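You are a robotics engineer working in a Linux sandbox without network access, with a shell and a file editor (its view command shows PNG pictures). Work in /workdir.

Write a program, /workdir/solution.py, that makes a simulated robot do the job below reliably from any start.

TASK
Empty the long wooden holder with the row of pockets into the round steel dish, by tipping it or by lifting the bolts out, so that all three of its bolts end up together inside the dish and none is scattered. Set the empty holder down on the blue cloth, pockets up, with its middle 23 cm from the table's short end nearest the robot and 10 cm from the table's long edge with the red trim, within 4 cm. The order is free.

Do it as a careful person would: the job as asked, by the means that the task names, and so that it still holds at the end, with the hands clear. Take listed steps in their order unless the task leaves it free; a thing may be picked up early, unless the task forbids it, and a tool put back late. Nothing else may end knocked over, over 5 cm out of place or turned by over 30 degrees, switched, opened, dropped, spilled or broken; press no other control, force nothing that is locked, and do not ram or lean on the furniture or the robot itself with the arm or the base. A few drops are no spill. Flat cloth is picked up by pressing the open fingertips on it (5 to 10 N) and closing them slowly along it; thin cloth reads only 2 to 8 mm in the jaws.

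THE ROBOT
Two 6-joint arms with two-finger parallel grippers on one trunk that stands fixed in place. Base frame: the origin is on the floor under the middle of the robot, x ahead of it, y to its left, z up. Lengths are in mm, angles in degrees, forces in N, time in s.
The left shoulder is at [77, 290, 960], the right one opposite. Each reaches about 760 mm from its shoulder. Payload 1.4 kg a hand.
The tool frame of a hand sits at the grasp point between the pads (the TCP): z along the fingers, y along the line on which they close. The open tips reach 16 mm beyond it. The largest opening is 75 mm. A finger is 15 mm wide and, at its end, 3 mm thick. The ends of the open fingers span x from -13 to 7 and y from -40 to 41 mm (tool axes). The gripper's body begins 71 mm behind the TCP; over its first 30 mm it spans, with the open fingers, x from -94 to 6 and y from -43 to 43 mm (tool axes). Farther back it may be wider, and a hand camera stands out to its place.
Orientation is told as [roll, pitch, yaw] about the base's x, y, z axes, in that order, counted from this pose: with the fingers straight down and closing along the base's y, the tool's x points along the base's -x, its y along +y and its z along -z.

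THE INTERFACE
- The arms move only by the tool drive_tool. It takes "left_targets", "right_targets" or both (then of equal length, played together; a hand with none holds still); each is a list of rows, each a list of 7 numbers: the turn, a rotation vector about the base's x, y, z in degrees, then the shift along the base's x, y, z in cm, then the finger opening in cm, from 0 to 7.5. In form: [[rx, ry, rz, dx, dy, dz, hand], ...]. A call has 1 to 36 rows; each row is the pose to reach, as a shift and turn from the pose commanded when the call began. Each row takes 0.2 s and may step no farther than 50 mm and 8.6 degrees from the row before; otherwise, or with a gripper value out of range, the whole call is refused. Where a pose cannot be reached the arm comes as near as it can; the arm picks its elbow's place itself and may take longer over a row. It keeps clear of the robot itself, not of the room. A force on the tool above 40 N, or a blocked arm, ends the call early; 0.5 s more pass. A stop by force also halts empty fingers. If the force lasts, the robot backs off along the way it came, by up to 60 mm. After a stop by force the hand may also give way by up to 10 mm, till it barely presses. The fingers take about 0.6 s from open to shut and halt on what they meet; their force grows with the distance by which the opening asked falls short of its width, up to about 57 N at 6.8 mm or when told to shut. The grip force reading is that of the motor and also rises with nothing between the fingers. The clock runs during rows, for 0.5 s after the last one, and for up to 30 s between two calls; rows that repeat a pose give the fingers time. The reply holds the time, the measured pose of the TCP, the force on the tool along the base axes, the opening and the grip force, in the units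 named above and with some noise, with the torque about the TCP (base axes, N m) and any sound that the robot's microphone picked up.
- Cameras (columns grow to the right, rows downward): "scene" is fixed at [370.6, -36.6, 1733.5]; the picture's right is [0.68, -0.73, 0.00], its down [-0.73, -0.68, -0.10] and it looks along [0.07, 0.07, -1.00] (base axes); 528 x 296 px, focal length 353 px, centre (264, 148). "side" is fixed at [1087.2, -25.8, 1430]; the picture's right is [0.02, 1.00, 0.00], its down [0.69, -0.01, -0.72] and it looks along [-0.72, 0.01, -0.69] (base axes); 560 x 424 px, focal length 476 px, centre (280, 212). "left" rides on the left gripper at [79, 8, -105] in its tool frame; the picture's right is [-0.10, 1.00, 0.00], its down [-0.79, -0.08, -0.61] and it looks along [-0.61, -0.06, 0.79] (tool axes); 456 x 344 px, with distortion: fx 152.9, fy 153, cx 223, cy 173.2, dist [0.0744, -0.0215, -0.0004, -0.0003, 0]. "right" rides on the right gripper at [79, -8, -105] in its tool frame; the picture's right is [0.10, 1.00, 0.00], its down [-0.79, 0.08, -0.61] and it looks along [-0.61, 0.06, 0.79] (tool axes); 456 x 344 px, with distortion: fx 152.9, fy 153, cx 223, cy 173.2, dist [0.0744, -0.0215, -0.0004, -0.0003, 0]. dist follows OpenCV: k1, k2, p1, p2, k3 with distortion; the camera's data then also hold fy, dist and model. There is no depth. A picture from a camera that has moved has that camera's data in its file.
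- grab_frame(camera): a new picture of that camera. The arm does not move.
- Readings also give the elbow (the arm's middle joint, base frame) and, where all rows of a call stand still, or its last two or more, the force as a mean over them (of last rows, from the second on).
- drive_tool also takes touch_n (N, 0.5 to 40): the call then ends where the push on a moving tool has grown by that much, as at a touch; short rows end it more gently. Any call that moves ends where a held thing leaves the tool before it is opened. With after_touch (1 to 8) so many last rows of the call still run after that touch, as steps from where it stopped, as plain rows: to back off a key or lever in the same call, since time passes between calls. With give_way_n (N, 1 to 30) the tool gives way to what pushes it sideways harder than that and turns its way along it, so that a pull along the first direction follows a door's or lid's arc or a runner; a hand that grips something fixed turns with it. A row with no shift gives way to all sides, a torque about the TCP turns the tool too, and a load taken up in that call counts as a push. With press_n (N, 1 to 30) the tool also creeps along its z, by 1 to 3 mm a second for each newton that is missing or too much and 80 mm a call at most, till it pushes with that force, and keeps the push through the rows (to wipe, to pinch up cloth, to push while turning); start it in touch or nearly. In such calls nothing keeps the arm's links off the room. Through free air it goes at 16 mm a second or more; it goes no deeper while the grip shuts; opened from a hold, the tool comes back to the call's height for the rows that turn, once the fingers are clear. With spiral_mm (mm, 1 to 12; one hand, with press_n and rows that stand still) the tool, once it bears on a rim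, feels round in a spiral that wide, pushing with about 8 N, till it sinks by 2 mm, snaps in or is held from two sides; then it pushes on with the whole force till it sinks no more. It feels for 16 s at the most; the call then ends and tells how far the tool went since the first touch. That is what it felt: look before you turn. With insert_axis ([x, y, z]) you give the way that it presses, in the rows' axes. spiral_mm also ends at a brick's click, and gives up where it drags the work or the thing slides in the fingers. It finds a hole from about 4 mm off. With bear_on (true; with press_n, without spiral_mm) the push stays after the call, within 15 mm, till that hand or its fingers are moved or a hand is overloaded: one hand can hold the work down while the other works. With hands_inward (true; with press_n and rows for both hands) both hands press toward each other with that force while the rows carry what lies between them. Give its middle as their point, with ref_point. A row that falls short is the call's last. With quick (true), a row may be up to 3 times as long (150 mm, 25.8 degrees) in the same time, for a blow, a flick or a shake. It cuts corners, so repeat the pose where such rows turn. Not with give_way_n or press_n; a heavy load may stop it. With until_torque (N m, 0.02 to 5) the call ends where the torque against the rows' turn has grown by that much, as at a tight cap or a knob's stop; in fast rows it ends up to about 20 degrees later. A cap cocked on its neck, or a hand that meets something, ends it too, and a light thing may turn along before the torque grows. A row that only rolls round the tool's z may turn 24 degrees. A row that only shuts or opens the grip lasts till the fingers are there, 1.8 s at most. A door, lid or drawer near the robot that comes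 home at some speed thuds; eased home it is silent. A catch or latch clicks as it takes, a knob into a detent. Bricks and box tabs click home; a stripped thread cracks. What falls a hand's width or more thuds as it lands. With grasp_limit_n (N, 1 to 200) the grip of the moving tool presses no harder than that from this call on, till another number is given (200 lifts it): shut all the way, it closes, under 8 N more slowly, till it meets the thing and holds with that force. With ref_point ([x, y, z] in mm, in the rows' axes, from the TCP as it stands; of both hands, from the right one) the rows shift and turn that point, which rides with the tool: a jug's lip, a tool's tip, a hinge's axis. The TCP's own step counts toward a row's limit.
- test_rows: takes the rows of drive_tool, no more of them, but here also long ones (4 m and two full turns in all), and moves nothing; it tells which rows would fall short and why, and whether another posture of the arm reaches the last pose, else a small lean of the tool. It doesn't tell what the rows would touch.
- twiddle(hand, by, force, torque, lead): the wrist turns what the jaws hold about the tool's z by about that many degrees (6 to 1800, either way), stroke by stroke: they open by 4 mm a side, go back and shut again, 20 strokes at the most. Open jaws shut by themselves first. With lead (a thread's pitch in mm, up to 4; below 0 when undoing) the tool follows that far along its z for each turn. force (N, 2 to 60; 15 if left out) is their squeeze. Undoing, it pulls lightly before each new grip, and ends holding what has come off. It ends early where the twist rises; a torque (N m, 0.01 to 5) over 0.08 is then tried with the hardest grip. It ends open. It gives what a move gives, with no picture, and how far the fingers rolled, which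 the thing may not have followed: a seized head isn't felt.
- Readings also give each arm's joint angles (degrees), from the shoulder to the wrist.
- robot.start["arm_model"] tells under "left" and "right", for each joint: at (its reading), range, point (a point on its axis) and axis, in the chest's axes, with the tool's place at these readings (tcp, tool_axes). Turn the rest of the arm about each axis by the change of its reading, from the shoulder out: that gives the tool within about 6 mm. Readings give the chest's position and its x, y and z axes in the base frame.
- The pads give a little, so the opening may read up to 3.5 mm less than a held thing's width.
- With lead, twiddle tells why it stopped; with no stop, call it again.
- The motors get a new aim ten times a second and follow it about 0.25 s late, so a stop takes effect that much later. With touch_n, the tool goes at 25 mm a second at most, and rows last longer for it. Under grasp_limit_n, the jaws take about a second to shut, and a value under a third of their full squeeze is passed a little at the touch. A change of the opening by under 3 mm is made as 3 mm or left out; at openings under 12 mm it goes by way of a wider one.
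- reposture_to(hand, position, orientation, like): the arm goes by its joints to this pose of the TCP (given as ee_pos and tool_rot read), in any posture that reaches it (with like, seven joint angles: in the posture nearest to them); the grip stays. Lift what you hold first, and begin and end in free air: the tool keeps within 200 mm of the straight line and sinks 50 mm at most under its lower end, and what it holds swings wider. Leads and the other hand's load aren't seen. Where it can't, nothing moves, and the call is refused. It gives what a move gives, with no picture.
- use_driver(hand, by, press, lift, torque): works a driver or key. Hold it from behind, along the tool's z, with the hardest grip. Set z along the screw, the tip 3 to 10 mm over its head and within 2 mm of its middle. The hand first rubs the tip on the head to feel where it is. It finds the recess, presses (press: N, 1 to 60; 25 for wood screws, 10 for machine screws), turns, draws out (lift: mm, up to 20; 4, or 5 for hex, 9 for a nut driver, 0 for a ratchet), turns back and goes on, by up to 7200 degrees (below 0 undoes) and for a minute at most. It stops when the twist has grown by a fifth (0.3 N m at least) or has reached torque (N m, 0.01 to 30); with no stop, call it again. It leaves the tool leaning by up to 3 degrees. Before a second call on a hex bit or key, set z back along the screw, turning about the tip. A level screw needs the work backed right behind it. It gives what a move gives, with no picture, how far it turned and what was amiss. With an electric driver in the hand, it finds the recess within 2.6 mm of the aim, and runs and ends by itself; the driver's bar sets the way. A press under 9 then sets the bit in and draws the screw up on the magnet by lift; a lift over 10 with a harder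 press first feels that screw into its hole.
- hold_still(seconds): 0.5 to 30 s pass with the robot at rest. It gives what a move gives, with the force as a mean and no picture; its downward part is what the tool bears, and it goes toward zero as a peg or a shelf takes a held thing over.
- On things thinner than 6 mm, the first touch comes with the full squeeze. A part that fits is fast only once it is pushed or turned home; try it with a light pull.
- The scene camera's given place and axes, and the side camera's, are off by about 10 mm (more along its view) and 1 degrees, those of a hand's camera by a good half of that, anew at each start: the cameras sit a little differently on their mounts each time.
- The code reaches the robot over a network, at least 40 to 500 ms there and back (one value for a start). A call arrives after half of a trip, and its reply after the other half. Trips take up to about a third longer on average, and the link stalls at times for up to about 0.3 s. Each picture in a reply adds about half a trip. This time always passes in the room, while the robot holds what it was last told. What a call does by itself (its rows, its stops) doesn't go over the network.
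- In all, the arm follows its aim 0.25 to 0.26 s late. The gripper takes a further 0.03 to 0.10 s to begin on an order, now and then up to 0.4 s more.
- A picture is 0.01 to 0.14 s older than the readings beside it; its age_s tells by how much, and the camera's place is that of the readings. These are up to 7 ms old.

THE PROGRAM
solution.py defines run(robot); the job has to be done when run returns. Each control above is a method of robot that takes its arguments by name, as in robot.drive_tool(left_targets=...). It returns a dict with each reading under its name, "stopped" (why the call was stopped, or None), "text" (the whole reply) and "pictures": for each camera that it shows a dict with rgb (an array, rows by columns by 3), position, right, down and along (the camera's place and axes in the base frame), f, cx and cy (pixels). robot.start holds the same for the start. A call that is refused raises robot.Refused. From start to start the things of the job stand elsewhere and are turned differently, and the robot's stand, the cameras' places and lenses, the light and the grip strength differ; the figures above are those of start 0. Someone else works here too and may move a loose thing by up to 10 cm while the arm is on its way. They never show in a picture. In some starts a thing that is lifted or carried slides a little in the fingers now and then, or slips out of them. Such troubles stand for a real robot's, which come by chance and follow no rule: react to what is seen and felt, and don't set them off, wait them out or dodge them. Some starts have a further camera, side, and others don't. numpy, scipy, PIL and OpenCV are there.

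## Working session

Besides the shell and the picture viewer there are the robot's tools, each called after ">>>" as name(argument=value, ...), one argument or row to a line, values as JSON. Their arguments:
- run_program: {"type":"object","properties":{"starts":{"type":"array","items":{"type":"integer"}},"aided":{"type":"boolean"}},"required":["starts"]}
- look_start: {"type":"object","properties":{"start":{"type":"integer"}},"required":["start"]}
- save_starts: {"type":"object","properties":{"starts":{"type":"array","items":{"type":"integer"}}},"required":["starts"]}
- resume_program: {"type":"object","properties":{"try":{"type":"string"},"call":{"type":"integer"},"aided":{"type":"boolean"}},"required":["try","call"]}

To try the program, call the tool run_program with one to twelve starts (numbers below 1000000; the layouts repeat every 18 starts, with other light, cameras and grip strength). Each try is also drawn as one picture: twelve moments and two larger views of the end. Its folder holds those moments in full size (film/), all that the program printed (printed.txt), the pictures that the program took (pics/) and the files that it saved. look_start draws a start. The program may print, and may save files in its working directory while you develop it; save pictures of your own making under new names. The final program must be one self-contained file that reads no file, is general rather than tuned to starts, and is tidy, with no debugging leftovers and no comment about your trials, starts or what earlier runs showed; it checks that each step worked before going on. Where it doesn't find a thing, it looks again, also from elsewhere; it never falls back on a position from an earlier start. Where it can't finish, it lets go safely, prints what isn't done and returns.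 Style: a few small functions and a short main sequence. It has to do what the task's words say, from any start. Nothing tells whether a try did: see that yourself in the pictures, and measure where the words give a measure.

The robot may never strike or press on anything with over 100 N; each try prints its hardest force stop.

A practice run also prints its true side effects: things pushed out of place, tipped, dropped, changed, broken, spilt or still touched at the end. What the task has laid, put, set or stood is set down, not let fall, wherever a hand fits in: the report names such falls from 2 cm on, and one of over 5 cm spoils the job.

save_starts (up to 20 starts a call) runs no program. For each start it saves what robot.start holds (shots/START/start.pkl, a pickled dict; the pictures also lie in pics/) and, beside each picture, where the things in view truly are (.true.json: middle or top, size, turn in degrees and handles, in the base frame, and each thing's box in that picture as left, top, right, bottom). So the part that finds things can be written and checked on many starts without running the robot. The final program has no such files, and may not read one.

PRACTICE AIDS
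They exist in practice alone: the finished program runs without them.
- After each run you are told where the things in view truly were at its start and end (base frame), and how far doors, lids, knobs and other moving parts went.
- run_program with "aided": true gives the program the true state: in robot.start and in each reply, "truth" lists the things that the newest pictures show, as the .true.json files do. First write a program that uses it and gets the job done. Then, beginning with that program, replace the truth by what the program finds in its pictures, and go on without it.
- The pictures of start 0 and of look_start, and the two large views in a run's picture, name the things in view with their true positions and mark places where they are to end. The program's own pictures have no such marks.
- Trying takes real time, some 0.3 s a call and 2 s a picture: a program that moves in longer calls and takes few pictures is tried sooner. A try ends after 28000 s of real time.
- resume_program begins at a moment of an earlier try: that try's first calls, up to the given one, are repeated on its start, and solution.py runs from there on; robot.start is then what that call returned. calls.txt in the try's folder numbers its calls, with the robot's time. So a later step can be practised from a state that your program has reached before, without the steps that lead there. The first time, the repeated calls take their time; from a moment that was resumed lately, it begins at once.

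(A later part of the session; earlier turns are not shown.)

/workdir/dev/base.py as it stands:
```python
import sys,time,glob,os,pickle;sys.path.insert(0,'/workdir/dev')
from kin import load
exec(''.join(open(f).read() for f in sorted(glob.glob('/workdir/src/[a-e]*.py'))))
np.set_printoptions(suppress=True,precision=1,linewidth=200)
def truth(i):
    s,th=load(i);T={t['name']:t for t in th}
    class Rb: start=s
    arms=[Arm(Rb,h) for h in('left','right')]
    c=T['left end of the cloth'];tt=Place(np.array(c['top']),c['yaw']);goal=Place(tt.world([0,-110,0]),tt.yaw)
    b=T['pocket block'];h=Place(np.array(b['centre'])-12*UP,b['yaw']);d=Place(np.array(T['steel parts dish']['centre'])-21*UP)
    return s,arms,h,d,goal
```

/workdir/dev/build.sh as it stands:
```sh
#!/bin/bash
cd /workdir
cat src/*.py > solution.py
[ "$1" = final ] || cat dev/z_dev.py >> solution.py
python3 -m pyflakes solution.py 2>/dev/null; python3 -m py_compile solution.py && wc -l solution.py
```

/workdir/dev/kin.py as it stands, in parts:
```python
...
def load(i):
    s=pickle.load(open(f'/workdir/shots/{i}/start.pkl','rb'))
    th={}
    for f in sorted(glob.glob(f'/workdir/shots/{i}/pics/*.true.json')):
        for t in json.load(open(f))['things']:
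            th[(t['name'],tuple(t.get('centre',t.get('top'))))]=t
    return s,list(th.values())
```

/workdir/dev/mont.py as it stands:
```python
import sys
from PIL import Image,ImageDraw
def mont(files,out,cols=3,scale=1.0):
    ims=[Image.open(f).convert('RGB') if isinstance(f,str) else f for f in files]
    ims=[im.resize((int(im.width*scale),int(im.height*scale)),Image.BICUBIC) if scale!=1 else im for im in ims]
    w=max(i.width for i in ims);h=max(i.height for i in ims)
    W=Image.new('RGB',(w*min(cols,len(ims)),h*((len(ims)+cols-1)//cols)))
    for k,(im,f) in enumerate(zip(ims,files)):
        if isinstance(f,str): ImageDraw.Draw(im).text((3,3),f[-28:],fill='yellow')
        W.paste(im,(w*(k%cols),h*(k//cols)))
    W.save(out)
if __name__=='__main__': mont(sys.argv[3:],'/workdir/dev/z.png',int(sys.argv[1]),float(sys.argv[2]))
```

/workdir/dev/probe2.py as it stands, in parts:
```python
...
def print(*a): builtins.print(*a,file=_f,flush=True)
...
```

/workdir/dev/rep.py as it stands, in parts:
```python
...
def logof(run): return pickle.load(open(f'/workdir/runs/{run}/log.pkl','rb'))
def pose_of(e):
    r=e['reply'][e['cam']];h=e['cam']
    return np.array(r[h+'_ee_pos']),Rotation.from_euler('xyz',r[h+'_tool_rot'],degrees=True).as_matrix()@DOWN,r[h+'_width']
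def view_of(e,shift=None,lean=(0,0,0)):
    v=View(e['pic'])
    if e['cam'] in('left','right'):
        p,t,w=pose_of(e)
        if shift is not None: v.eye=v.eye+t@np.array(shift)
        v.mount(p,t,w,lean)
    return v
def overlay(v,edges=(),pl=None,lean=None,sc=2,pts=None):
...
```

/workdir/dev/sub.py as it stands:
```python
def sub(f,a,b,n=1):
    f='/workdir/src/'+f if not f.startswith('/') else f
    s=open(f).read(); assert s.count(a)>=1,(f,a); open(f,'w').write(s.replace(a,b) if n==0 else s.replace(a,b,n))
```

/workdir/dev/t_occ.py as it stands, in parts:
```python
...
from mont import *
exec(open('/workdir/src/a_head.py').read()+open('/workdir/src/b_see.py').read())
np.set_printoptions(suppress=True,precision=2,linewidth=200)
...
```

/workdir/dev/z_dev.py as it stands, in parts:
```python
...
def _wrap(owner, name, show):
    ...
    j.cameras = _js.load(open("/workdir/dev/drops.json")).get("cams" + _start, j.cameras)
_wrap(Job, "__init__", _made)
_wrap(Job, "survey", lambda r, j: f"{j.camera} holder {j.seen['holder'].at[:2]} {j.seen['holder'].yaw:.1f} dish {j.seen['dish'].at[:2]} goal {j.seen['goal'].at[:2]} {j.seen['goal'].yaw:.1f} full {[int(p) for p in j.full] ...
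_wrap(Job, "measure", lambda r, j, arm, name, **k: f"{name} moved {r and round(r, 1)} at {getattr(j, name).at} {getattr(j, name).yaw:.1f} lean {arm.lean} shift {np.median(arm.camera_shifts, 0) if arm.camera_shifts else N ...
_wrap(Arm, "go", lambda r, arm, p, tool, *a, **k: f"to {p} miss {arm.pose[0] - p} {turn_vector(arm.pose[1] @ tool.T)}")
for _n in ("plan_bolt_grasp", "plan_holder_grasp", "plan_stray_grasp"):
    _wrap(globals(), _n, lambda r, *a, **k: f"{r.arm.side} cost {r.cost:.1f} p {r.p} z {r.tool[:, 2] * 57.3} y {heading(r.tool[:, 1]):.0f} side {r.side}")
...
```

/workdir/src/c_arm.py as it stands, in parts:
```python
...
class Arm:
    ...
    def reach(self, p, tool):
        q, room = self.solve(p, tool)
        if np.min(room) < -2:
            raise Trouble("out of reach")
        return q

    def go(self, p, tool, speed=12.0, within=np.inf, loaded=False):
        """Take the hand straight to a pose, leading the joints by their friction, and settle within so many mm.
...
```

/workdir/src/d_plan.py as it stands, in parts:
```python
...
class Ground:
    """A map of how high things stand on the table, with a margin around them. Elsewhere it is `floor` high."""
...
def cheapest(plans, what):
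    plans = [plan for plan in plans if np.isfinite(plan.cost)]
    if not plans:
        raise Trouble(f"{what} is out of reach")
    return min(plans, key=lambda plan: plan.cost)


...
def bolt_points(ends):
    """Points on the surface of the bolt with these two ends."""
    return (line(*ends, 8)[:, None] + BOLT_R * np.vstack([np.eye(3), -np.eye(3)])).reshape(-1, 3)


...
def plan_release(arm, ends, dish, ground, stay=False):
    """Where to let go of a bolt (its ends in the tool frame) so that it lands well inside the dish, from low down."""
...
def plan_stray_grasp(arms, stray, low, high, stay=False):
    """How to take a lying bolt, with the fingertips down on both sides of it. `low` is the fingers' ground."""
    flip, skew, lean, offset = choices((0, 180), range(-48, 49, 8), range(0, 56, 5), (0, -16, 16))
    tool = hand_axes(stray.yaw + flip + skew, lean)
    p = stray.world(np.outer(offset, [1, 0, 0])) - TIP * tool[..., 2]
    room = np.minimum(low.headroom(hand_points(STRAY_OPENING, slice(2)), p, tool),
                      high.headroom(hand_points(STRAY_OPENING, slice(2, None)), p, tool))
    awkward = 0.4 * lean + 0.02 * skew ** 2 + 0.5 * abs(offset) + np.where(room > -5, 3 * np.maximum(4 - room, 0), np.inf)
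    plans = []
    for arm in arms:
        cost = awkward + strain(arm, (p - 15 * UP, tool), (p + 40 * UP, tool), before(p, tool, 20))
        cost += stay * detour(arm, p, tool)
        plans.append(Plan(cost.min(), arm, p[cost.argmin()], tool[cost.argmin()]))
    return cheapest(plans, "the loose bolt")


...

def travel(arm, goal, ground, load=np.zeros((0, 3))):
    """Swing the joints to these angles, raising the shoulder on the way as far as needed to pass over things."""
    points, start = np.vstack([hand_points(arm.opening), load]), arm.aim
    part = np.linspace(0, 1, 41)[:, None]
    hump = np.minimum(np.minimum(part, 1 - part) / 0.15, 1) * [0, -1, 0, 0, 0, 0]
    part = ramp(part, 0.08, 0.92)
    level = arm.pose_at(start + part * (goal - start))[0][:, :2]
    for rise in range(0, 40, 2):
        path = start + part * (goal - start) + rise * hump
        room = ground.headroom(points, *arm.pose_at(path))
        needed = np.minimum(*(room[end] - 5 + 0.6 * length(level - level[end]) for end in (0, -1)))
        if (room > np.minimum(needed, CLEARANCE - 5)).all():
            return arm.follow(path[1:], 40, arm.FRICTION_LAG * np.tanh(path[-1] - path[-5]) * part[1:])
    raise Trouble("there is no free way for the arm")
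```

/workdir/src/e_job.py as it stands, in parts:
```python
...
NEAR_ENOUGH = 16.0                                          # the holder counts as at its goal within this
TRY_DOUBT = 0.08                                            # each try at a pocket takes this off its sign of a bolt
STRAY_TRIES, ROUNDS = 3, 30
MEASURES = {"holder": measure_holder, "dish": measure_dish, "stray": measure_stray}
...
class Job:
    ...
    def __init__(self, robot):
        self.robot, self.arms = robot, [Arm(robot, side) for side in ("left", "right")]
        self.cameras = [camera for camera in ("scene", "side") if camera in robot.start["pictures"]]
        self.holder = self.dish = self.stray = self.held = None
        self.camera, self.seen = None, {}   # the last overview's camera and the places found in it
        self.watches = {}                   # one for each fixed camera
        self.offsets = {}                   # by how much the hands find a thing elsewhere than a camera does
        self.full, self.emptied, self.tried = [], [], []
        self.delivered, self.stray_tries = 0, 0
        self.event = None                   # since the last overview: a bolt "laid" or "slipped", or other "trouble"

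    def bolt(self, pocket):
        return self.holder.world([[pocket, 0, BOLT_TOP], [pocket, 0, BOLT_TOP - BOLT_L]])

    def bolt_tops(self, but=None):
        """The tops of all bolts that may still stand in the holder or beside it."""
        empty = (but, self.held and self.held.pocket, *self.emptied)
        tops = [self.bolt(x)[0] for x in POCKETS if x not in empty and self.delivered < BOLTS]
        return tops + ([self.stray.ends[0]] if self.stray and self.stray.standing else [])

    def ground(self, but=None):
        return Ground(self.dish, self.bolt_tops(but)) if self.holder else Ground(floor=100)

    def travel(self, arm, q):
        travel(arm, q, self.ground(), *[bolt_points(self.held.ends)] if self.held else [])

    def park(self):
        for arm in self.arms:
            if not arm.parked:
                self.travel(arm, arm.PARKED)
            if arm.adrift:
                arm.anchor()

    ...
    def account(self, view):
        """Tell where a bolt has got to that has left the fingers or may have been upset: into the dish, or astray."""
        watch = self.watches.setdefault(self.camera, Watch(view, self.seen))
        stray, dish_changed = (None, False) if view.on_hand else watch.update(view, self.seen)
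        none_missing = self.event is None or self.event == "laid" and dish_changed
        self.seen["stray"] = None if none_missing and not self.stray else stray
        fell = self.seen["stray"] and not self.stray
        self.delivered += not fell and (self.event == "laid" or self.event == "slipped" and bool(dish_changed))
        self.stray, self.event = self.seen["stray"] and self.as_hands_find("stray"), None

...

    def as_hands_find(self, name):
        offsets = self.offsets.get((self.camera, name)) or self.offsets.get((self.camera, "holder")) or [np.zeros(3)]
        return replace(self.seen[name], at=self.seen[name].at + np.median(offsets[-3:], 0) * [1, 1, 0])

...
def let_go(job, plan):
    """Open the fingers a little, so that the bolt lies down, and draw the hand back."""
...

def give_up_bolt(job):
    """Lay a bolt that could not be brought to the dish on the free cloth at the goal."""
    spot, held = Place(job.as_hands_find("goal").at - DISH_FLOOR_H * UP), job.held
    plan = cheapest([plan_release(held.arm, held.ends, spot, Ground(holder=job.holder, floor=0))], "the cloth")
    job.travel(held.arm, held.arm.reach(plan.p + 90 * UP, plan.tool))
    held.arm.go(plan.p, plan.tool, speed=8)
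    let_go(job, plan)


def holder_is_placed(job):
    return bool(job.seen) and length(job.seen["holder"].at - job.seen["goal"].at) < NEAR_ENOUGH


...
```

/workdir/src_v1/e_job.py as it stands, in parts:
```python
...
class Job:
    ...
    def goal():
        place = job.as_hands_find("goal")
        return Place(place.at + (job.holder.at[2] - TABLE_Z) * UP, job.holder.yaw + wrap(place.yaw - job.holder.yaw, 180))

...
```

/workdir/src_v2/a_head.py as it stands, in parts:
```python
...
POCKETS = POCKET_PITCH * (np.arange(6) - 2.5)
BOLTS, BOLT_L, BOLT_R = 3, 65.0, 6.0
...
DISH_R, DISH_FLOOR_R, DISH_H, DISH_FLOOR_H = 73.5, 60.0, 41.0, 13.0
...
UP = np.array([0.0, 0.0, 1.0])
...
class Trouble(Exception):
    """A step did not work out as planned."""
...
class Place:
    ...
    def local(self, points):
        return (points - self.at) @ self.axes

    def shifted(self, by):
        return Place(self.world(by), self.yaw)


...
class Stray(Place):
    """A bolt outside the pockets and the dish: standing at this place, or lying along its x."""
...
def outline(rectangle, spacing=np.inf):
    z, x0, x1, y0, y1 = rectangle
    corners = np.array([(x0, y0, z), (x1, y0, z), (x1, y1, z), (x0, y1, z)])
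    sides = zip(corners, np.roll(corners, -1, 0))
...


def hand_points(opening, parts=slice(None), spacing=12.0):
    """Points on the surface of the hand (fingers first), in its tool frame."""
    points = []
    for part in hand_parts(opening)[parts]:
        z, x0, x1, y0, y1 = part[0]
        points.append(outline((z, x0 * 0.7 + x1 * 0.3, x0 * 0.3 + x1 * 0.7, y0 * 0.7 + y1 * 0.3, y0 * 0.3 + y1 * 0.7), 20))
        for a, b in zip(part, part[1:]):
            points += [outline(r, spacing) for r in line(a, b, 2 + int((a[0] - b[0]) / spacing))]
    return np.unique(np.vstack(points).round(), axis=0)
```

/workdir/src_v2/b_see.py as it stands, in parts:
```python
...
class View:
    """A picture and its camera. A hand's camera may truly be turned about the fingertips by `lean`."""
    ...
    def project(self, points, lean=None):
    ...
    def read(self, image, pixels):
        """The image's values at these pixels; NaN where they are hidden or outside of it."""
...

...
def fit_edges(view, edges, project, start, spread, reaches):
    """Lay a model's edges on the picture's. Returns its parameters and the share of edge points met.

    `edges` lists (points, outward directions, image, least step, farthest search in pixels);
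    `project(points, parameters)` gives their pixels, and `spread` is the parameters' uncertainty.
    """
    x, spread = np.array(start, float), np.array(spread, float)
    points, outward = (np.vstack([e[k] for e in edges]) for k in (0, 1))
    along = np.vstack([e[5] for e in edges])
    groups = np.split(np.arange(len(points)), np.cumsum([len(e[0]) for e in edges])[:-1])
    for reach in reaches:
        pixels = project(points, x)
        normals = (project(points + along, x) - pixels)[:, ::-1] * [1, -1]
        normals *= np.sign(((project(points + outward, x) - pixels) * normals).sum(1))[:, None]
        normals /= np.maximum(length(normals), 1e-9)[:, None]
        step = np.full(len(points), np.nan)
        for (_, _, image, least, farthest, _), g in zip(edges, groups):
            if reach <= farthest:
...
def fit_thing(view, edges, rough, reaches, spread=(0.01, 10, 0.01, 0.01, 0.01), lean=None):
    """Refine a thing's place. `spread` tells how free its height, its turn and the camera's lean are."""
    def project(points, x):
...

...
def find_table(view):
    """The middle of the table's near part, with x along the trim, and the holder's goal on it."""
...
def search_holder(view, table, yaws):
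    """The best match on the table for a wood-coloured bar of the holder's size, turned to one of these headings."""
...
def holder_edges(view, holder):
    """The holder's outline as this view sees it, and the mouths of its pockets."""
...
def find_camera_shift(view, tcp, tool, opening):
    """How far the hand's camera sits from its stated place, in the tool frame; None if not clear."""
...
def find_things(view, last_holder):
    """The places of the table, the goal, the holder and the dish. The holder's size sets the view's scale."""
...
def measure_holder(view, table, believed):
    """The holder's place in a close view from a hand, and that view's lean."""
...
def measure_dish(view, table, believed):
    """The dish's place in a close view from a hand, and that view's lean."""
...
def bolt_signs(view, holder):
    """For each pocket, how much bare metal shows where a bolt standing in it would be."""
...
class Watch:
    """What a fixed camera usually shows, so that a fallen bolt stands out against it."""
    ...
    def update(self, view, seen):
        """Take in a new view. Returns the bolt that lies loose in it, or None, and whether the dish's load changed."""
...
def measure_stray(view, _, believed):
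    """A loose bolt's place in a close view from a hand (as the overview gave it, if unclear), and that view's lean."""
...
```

```bash
cd /workdir && for r in runs/01[2345]_start*; do grep bolt_signs $r/log.txt | tail -1 | sed -e 's/.*\[//' -e 's/\].*//' | tr -s ' ' '\n' | sort -g | tail -1; done | sort -g | tail -5 | tr '\n' ' '; echo
cat > /tmp/e11.py <<'EOF'
exec(open('/workdir/dev/sub.py').read())
D='d_plan.py';E='e_job.py';B='b_see.py';A='a_head.py'
s=open('/workdir/src/'+E).read()
i=s.index('        none_missing =');j=s.index('    def as_hands_find')
s=s[:i]+'''        if not self.stray and (self.event is None or self.event == "laid" and dish_changed):
            stray = None    # no bolt is missing
        newly_fallen = stray and not self.stray
        if not newly_fallen and (self.event == "laid" or self.event == "slipped" and dish_changed):
            self.delivered += 1
        self.seen["stray"], self.event = stray, None
        self.stray = self.as_hands_find("stray") if stray else None

    def full_pockets(self, view):
        """The pockets in which the missing bolts most likely stand, and any in which a bolt shows plainly."""
        signs = bolt_signs(view, self.seen["holder"]) - TRY_DOUBT * np.array([self.tried.count(x) for x in POCKETS])
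        signs[np.isin(POCKETS, self.emptied)] = -np.inf
        likely = [POCKETS[k] for k in np.argsort(-signs) if signs[k] > 0.4 * max(signs.max(), 0) - 0.01]
        missing = BOLTS - self.delivered - bool(self.held) - bool(self.stray)
        return likely[:max(missing, (signs > PLAIN_SIGN).sum())]

'''+s[j:]
s=s.replace('''TRY_DOUBT = 0.08                                            # each try at a pocket takes this off its sign of a bolt
''','''PLAIN_SIGN = 0.13                                           # a pocket with this sign of a bolt counts as full
TRY_DOUBT = 0.08                                            # each try at a pocket takes this off its sign
''')
s=s.replace("if x not in empty and self.delivered < BOLTS]","if x not in empty and (self.full or self.delivered < BOLTS)]")
s=s.replace('''        self.full, self.emptied, self.tried = [], [], []
''','''        self.full, self.emptied, self.tried = [], [], []    # pockets, each as its x in the holder
''')
s=s.replace('''        travel(arm, q, self.ground(), *[bolt_points(self.held.ends)] if self.held else [])
''','''        travel(arm, q, self.ground(), bolt_points(self.held.ends) if self.held else np.zeros((0, 3)))
''')
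i=s.index('def give_up_bolt');j=s.index('def holder_is_placed')
s=s[:i]+'''def give_up_bolt(job):
    """Lay a bolt that could not be brought to the dish on the free cloth at or beside the goal."""
    spots = [job.as_hands_find("goal").shifted([0, y, -DISH_FLOOR_H]) for y in (0, 100)]
    spot, held = max(spots, key=lambda spot: abs(job.holder.local(spot.at)[1])), job.held
    plan = cheapest([plan_release(held.arm, held.ends, spot, Ground(holder=job.holder, floor=0))], "the cloth")
    job.travel(held.arm, held.arm.reach(plan.p + 90 * UP, plan.tool))
    held.arm.go(plan.p, plan.tool, speed=8)
    let_go(job, plan)


'''+s[j:]
s=s.replace('''            give_up_bolt(job)
        job.park()
    if job.delivered < BOLTS or job.stray:''','''            give_up_bolt(job)
    with suppress(Trouble):
        job.park()
    if job.delivered < BOLTS or job.stray or job.full:''')
s=s.replace('''    def as_hands_find(self, name):
''','''    def as_hands_find(self, name):
        """A place from the last overview, corrected by what the hands have lately measured."""
''')
s=s.replace('''    def park(self):
''','''    def park(self):
        """Take both arms out of the fixed cameras' view."""
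''')
s=s.replace('''    def bolt(self, pocket):
''','''    def bolt(self, pocket):
        """The ends of a bolt that stands in this pocket, the top first."""
''')
open('/workdir/src/'+E,'w').write(s)
sub(D,'def travel(arm, goal, ground, load=np.zeros((0, 3))):','def travel(arm, goal, ground, load):')
sub(D,'''    awkward = 0.4 * lean + 0.02 * skew ** 2 + 0.5 * abs(offset) + np.where(room > -5, 3 * np.maximum(4 - room, 0), np.inf)
''','''    awkward = 0.4 * lean + 0.02 * skew ** 2 + 0.5 * abs(offset) + np.interp(room, (-5, 4), (27, 0), left=np.inf)
''')
sub(A,'''        z, x0, x1, y0, y1 = part[0]
        points.append(outline((z, x0 * 0.7 + x1 * 0.3, x0 * 0.3 + x1 * 0.7, y0 * 0.7 + y1 * 0.3, y0 * 0.3 + y1 * 0.7), 20))
''','''        points.append(outline(0.7 * part[0] + 0.3 * part[0][[0, 2, 1, 4, 3]], 20))
''')
sub(B,'''    `edges` lists (points, outward directions, image, least step, farthest search in pixels);
    `project(points, parameters)` gives their pixels, and `spread` is the parameters' uncertainty.
''','''    `edges` lists (points, outward directions, image, least step, farthest search in pixels, directions along);
    `project(points, parameters)` gives their pixels, and `spread` is the parameters' uncertainty.
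''')
sub(B,"Returns its parameters and the share of edge points met.","Returns its parameters, and how many edge points are met and visible.")
sub(B,'''    points, outward = (np.vstack([e[k] for e in edges]) for k in (0, 1))
    along = np.vstack([e[5] for e in edges])
''','''    points, outward, along = (np.vstack([e[k] for e in edges]) for k in (0, 1, 5))
''')
sub('/workdir/dev/z_dev.py','''_wrap(Job, "__init__", _made)
''','''_wrap(Job, "__init__", _made)
if _js.load(open("/workdir/dev/drops.json")).get("giveup" + _start):
    ROUNDS = 2
    def lay_in_dish(job): raise Trouble("DEV no dish")
''')
EOF
python3 /tmp/e11.py; awk 'length>120{print FILENAME": "FNR": "length}' src/*.py
cat > /tmp/fuzz.py <<'EOF'
exec(open('/workdir/dev/rep.py').read())
import traceback,warnings,collections
warnings.simplefilter('ignore')
rng=np.random.default_rng(0);C=collections.Counter()
LL=logof('015_start113');sc=[e for e in LL if e['cam']=='scene'][0];seen=find_things(View(sc['pic']),None)
def spoil(rgb,k):
    r=rgb.copy();h,w=r.shape[:2]
    if k==0: r[:]=0
    elif k==1: r[:]=255
    elif k==2: r=rng.integers(0,255,r.shape).astype(np.uint8)
    elif k==3: r=r[::-1,::-1].copy()
    elif k==4: r=r[...,::-1].copy()
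    else:
        for _ in range(3):
            x,y=rng.integers(w),rng.integers(h);r[max(y-60,0):y+60,max(x-80,0):x+80]=rng.integers(0,255,3)
    return r
def attempt(tag,f):
    try: f();C[tag,'ok']+=1
    except Trouble: C[tag,'trouble']+=1
    except Exception: C[tag,'CRASH']+=1;print(tag,traceback.format_exc()[-420:])
def overview(v):
    S=find_things(v,None);bolt_signs(v,S['holder']);Watch(View(sc['pic']),seen).update(v,S)
for k in range(16): attempt('scene',lambda:overview(View(dict(sc['pic'],rgb=spoil(sc['pic']['rgb'],k)))))
H=[e for e in LL if e['cam'] in('left','right')]
for e in H[0:len(H):5]:
    for k in range(7):
        v=view_of(dict(e,pic=dict(e['pic'],rgb=spoil(e['pic']['rgb'],k))));far=np.array([0,0,0.]) if k%2 else np.array([-400.,300,0])
        attempt('holder',lambda:measure_holder(v,seen['table'],seen['holder'].shifted(far)))
        attempt('dish',lambda:measure_dish(v,seen['table'],seen['dish'].shifted(far)))
        attempt('stray',lambda:measure_stray(v,None,Stray(seen['dish'].at+far,0.,bool(k%3))))
        attempt('shift',lambda:find_camera_shift(View(v.picture),*pose_of(e)))
        attempt('handover',lambda:bolt_signs(v,find_things(v,None)['holder']))
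print(dict(C))
EOF
python3 /tmp/fuzz.py 2>&1 | tail -40
```

```text
5.2 5.6 5.7 6.5 6.5 
{('scene', 'trouble'): 13, ('scene', 'ok'): 3, ('holder', 'trouble'): 18, ('dish', 'trouble'): 18, ('stray', 'ok'): 28, ('shift', 'ok'): 28, ('handover', 'trouble'): 28, ('holder', 'ok'): 10, ('dish', 'ok'): 10}
```

```bash
cd /workdir && echo '{"giveup7":1,"giveup10":1,"14":[[1,2,0.35]]}' > dev/drops.json; dev/build.sh
```

```text
1398 solution.py
```

>>> run_program(
  starts=[7,10,14],
  aided=true,
)

```text
start 7: the program ran to its end; ended at 61 s after 22 calls; force stops 0; side effects: none; picture: runs/018_start7/film.png
truly, at the start (base frame, mm): cone bolt middle [448.0, 75.0, 804.0], turned -45.0 degrees; steel parts dish middle [713.0, 12.0, 781.0], turned 36.0 degrees; cone bolt middle [484.0, 40.0, 804.0], turned -25.0 degrees; sleeved bolt middle [519.0, 4.0, 804.0], turned -5.0 degrees; pocket block middle [537.0, -13.0, 772.0], turned -45.0 degrees; left end of the cloth top [552.0, -56.0, 760.0], turned -45.0 degrees
truly, at the end (base frame, mm): cone bolt middle [469.0, -105.0, 765.0], turned 39.0 degrees; steel parts dish middle [713.0, 12.0, 781.0], turned 36.0 degrees; cone bolt middle [484.0, 40.0, 804.0], turned -25.0 degrees; sleeved bolt middle [519.0, 4.0, 804.0], turned -5.0 degrees; pocket block middle [537.0, -13.0, 772.0], turned -45.0 degrees; left end of the cloth top [552.0, -56.0, 760.0], turned -45.0 degrees
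truly, parts that move: digital scale tare button slides from 0 (shut) to 2 (open) mm: -0 at the start, -0 to -0 on the way, -0 at the end; black-headed key turns from 0 (shut) to 50 (open) degrees: 0 at the start, 0 to 0 on the way, 0 at the end; steel key turns from 0 (shut) to 50 (open) degrees: -0 at the start, -0 to -0 on the way, -0 at the end
Trying again: DEV no dish.
Trying again: DEV no dish.
Not done: 3 of the bolts not known to be in the dish.
Not done: the holder is not known to stand at its place.

start 10: the program ran to its end; ended at 53 s after 22 calls; force stops 0; side effects: none; picture: runs/018_start10/film.png
truly, at the start (base frame, mm): cone bolt middle [448.0, -24.0, 804.0], turned -33.0 degrees; steel parts dish middle [646.0, 61.0, 781.0], turned -45.0 degrees; cone bolt middle [490.0, -51.0, 804.0], turned -13.0 degrees; sleeved bolt middle [532.0, -78.0, 804.0], turned 7.0 degrees; pocket block middle [553.0, -92.0, 772.0], turned -33.0 degrees; left end of the cloth top [552.0, -56.0, 760.0], turned -45.0 degrees
truly, at the end (base frame, mm): cone bolt middle [489.0, -147.0, 765.0], turned -15.0 degrees; steel parts dish middle [646.0, 61.0, 781.0], turned -45.0 degrees; cone bolt middle [490.0, -52.0, 804.0], turned -12.0 degrees; sleeved bolt middle [532.0, -79.0, 804.0], turned 8.0 degrees; pocket block middle [553.0, -92.0, 772.0], turned -33.0 degrees; left end of the cloth top [552.0, -56.0, 760.0], turned -45.0 degrees
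truly, parts that move: digital scale tare button slides from 0 (shut) to 2 (open) mm: -0 at the start, -0 to -0 on the way, -0 at the end; black-headed key turns from 0 (shut) to 50 (open) degrees: 0 at the start, 0 to 0 on the way, 0 at the end; steel key turns from 0 (shut) to 50 (open) degrees: -0 at the start, -0 to -0 on the way, -0 at the end
Trying again: DEV no dish.
Trying again: DEV no dish.
Not done: 3 of the bolts not known to be in the dish.
Not done: the holder is not known to stand at its place.

start 14: the program ran to its end; ended at 423 s after 201 calls; force stops 0; side effects: none; picture: runs/018_start14/film.png
truly, at the start (base frame, mm): cone bolt middle [418.0, 106.0, 804.0], turned -45.0 degrees; steel parts dish middle [701.0, 53.0, 781.0], turned 49.0 degrees; cone bolt middle [453.0, 70.0, 804.0], turned -25.0 degrees; sleeved bolt middle [489.0, 35.0, 804.0], turned -5.0 degrees; pocket block middle [506.0, 17.0, 772.0], turned -45.0 degrees; left end of the cloth top [516.0, -21.0, 760.0], turned -45.0 degrees; digital scale tare button middle [619.0, 222.0, 779.0], slid to -0.0 (shut 0.0, open 2.0); digital scale middle [641.0, 321.0, 769.0], turned -45.0 degrees
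truly, at the end (base frame, mm): cone bolt middle [696.0, 61.0, 779.0], turned 54.0 degrees; steel parts dish middle [701.0, 53.0, 781.0], turned 49.0 degrees; cone bolt middle [615.0, 2.0, 765.0], turned 31.0 degrees; sleeved bolt middle [692.0, 101.0, 779.0], turned 100.0 degrees; pocket block middle [442.0, -86.0, 772.0], turned -46.0 degrees; left end of the cloth top [516.0, -21.0, 760.0], turned -45.0 degrees
truly, parts that move: digital scale tare button slides from 0 (shut) to 2 (open) mm: -0 at the start, -0 to -0 on the way, -0 at the end; black-headed key turns from 0 (shut) to 50 (open) degrees: 0 at the start, 0 to 0 on the way, 0 at the end; steel key turns from 0 (shut) to 50 (open) degrees: -0 at the start, -0 to -0 on the way, -0 at the end
Trying again: no bolt came between the fingers.
Trying again: a move ended early (DEV drop).
Trying again: no bolt came between the fingers.
Trying again: no bolt came between the fingers.
Trying again: no bolt came between the fingers.
Trying again: no bolt came between the fingers.
Trying again: no bolt came between the fingers.
Trying again: no bolt came between the fingers.
Trying again: no bolt came between the fingers.
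Trying again: no bolt came between the fingers.
Not done: 1 of the bolts not known to be in the dish.
```

```bash
cd /workdir && grep -E "survey|TROUBLE|measure stray|bolt_signs|plan_stray|lay_in" runs/018_start14/log.txt | sed -e 's/goal \[.*full/full/' -e 's/lean.*//' -e 's/array//' -e 's/ dish \[[^]]*\]//' | cut -c1-160 | head -30; awk '$1<32' runs/018_start14/log.txt | grep -E "measure|#|plan" | sed -e 's/lean.*err/err/' | cut -c1-120 | tail -10
```

```text
   6.7 find_holder TROUBLE the holder is not in sight
   6.7 find_holder TROUBLE the holder is not in sight
   6.7 bolt_signs [8.7 8.6 3.9 2.4 4.1 4.6] (0.0s)
   6.7 survey side holder [492.4  26.2] -44.1 full [-125, -75, 125] stray None delivered 0 (1.5s)
  58.7 lay_in_dish ok (1.9s)
  64.0 find_holder TROUBLE the holder is not in sight
  64.0 find_holder TROUBLE the holder is not in sight
  64.0 bolt_signs [1.4 8.4 3.9 2.9 5.  5.6] (0.0s)
  64.0 survey side holder [492.3  26.1] -44.4 full [-75, 125] stray None delivered 1 (1.6s)
  91.3 find_holder TROUBLE the holder is not in sight
  91.3 find_holder TROUBLE the holder is not in sight
  91.3 bolt_signs [1.7 8.7 4.1 2.4 4.4 4.8] (0.0s)
  91.3 survey side holder [492.4  26.2] -44.2 full [-75, 75] stray None delivered 1 (1.5s)
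 117.0 play TROUBLE a move ended early (DEV drop)
 117.0 travel TROUBLE a move ended early (DEV drop)
 117.0 lay_in_dish TROUBLE a move ended early (DEV drop)
 127.1 find_holder TROUBLE the holder is not in sight
 127.1 find_holder TROUBLE the holder is not in sight
 127.1 bolt_signs [1.3 0.9 3.5 2.9 4.7 5.9] (0.0s)
 127.1 survey side holder [492.3  26.2] -44.4 full [75] stray Stray(at=([578.2, -15.9, 784. ]), yaw=140, standing=False) delivered 1 (1.4s)
 127.1 plan_stray_grasp left cost 46.3 p [561.    4.6 795.3] z [ 17.8 -36.4 -40.5] y 26 side 0 (0.0s)
 133.8 measure stray moved 9.8 at [586.2 -11.9 788. ] 120.0 
 133.8 plan_stray_grasp left cost 29.4 p [574.   12.5 799.3] z [ 15.2 -37.6 -40.5] y 22 side 0 (0.0s)
 156.3 find_holder TROUBLE the holder is not in sight
 156.3 find_holder TROUBLE the holder is not in sight
 156.3 bolt_signs [0.8 1.2 9.2 2.7 4.9 5.3] (0.0s)
 156.3 survey side holder [484.6  19.1] -48.0 full [-25, 75] stray None delivered 1 (1.4s)
 182.3 find_holder TROUBLE the holder is not in sight
 182.3 find_holder TROUBLE the holder is not in sight
 182.3 bolt_signs [0.9 1.  9.2 2.9 4.8 5.3] (0.0s)
  16.0 plan_bolt_grasp left cost 26.1 p [413.6 105.  820.7] z [  0.    0.  -57.3] y -50 side 0 (0.5s)
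  18.8    #8 l n=4 [412.6 106.5 881.9] w 75.0 0.0 F [-3.5  3.4 -0.6] 
  18.8 measure holder moved 0.6 at [501.4  16.6 755.5] -43.5 err [-4.6 -0.4 -4.5] 1.5 (0.5s)
  18.8 plan_bolt_grasp left cost 26.1 p [412.8 105.  820.5] z [  0.    0.  -57.3] y -40 side 0 (0.6s)
  22.2    #10 l n=7 [410.7 108.  851.4] w 40.0 0.0 F [-3.1  2.5 -0.4] 
  24.1    #11 l n=6 [412.5 105.5 819.8] w 40.0 0.0 F [0.1 0.9 2.5] 
  24.1 measure holder moved 2.5 at [502.7  18.7 756. ] -43.5 err [-3.3  1.7 -4. ] 1.5 (0.5s)
  26.3    #13 l n=4 [413.9 106.6 819.2] w 40.0 0.1 F [ 1.4 -1.2 -0.7] 
  27.9    #14 l n=3 [413.7 106.6 819.1] w 6.4 50.0 F [ 1.6 -3.4  0.6] 
  30.6    #15 l n=10 [412.7 106.5 855.6] w 6.4 49.9 F [ 0.8  0.3 -1.6] 
```

```bash
cd /workdir && cat > /tmp/t.py <<'EOF'
exec(open('/workdir/dev/rep.py').read())
e=[e for e in logof('018_start14') if e['cam']=='scene'][0];v=View(e['pic']);table,_=find_table(v)
score,rough=search_holder(v,table,table.yaw+np.arange(-90,90,4.));print(score,rough,[t['centre'] for t in e['truth'] if t['name']=='pocket block'])
ims=[]
for reaches,sp in(((7,6,4,3,2,2),25),((4,3,2,2),0.01),((4,3,3,2,2),25)):
    E=holder_edges(v,rough);pl,lean,met=fit_thing(v,E,rough,reaches,(sp,10,.01,.01,.01));print(reaches,pl,met)
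    c=v.project(rough.at);ims.append(overlay(v,E[:1],pl,lean,sc=3).crop((int(c[0]*3-210),int(c[1]*3-210),int(c[0]*3+210),int(c[1]*3+210))))
mont(ims,'/workdir/dev/z.png',3,1)
EOF
python3 /tmp/t.py; grep -l "find_holder TROUBLE\|find_table TROUBLE\|find_dish TROUBLE" runs/01[0-8]*/log.txt
```

```text
0.6318418 Place(at=array([484.4,  13.2, 760. ]), yaw=np.float64(-43.13482725920039)) [[506.0, 17.0, 772.0]]
(7, 6, 4, 3, 2, 2) Place(at=array([484.8,  13.9, 754.1]), yaw=np.float64(-44.67074836548761)) [(np.int64(128), np.int64(128)), (np.int64(0), np.int64(48))]
(4, 3, 2, 2) Place(at=array([484.5,  13.3, 760. ]), yaw=np.float64(-44.67751704299178)) [(np.int64(128), np.int64(128)), (np.int64(0), np.int64(48))]
(4, 3, 3, 2, 2) Place(at=array([484.8,  13.9, 754.1]), yaw=np.float64(-44.670748408032914)) [(np.int64(128), np.int64(128)), (np.int64(0), np.int64(48))]
runs/010_start1/log.txt
runs/011_start16/log.txt
runs/012_start50/log.txt
runs/012_start51/log.txt
runs/012_start57/log.txt
runs/017_start5/log.txt
runs/018_start14/log.txt
```

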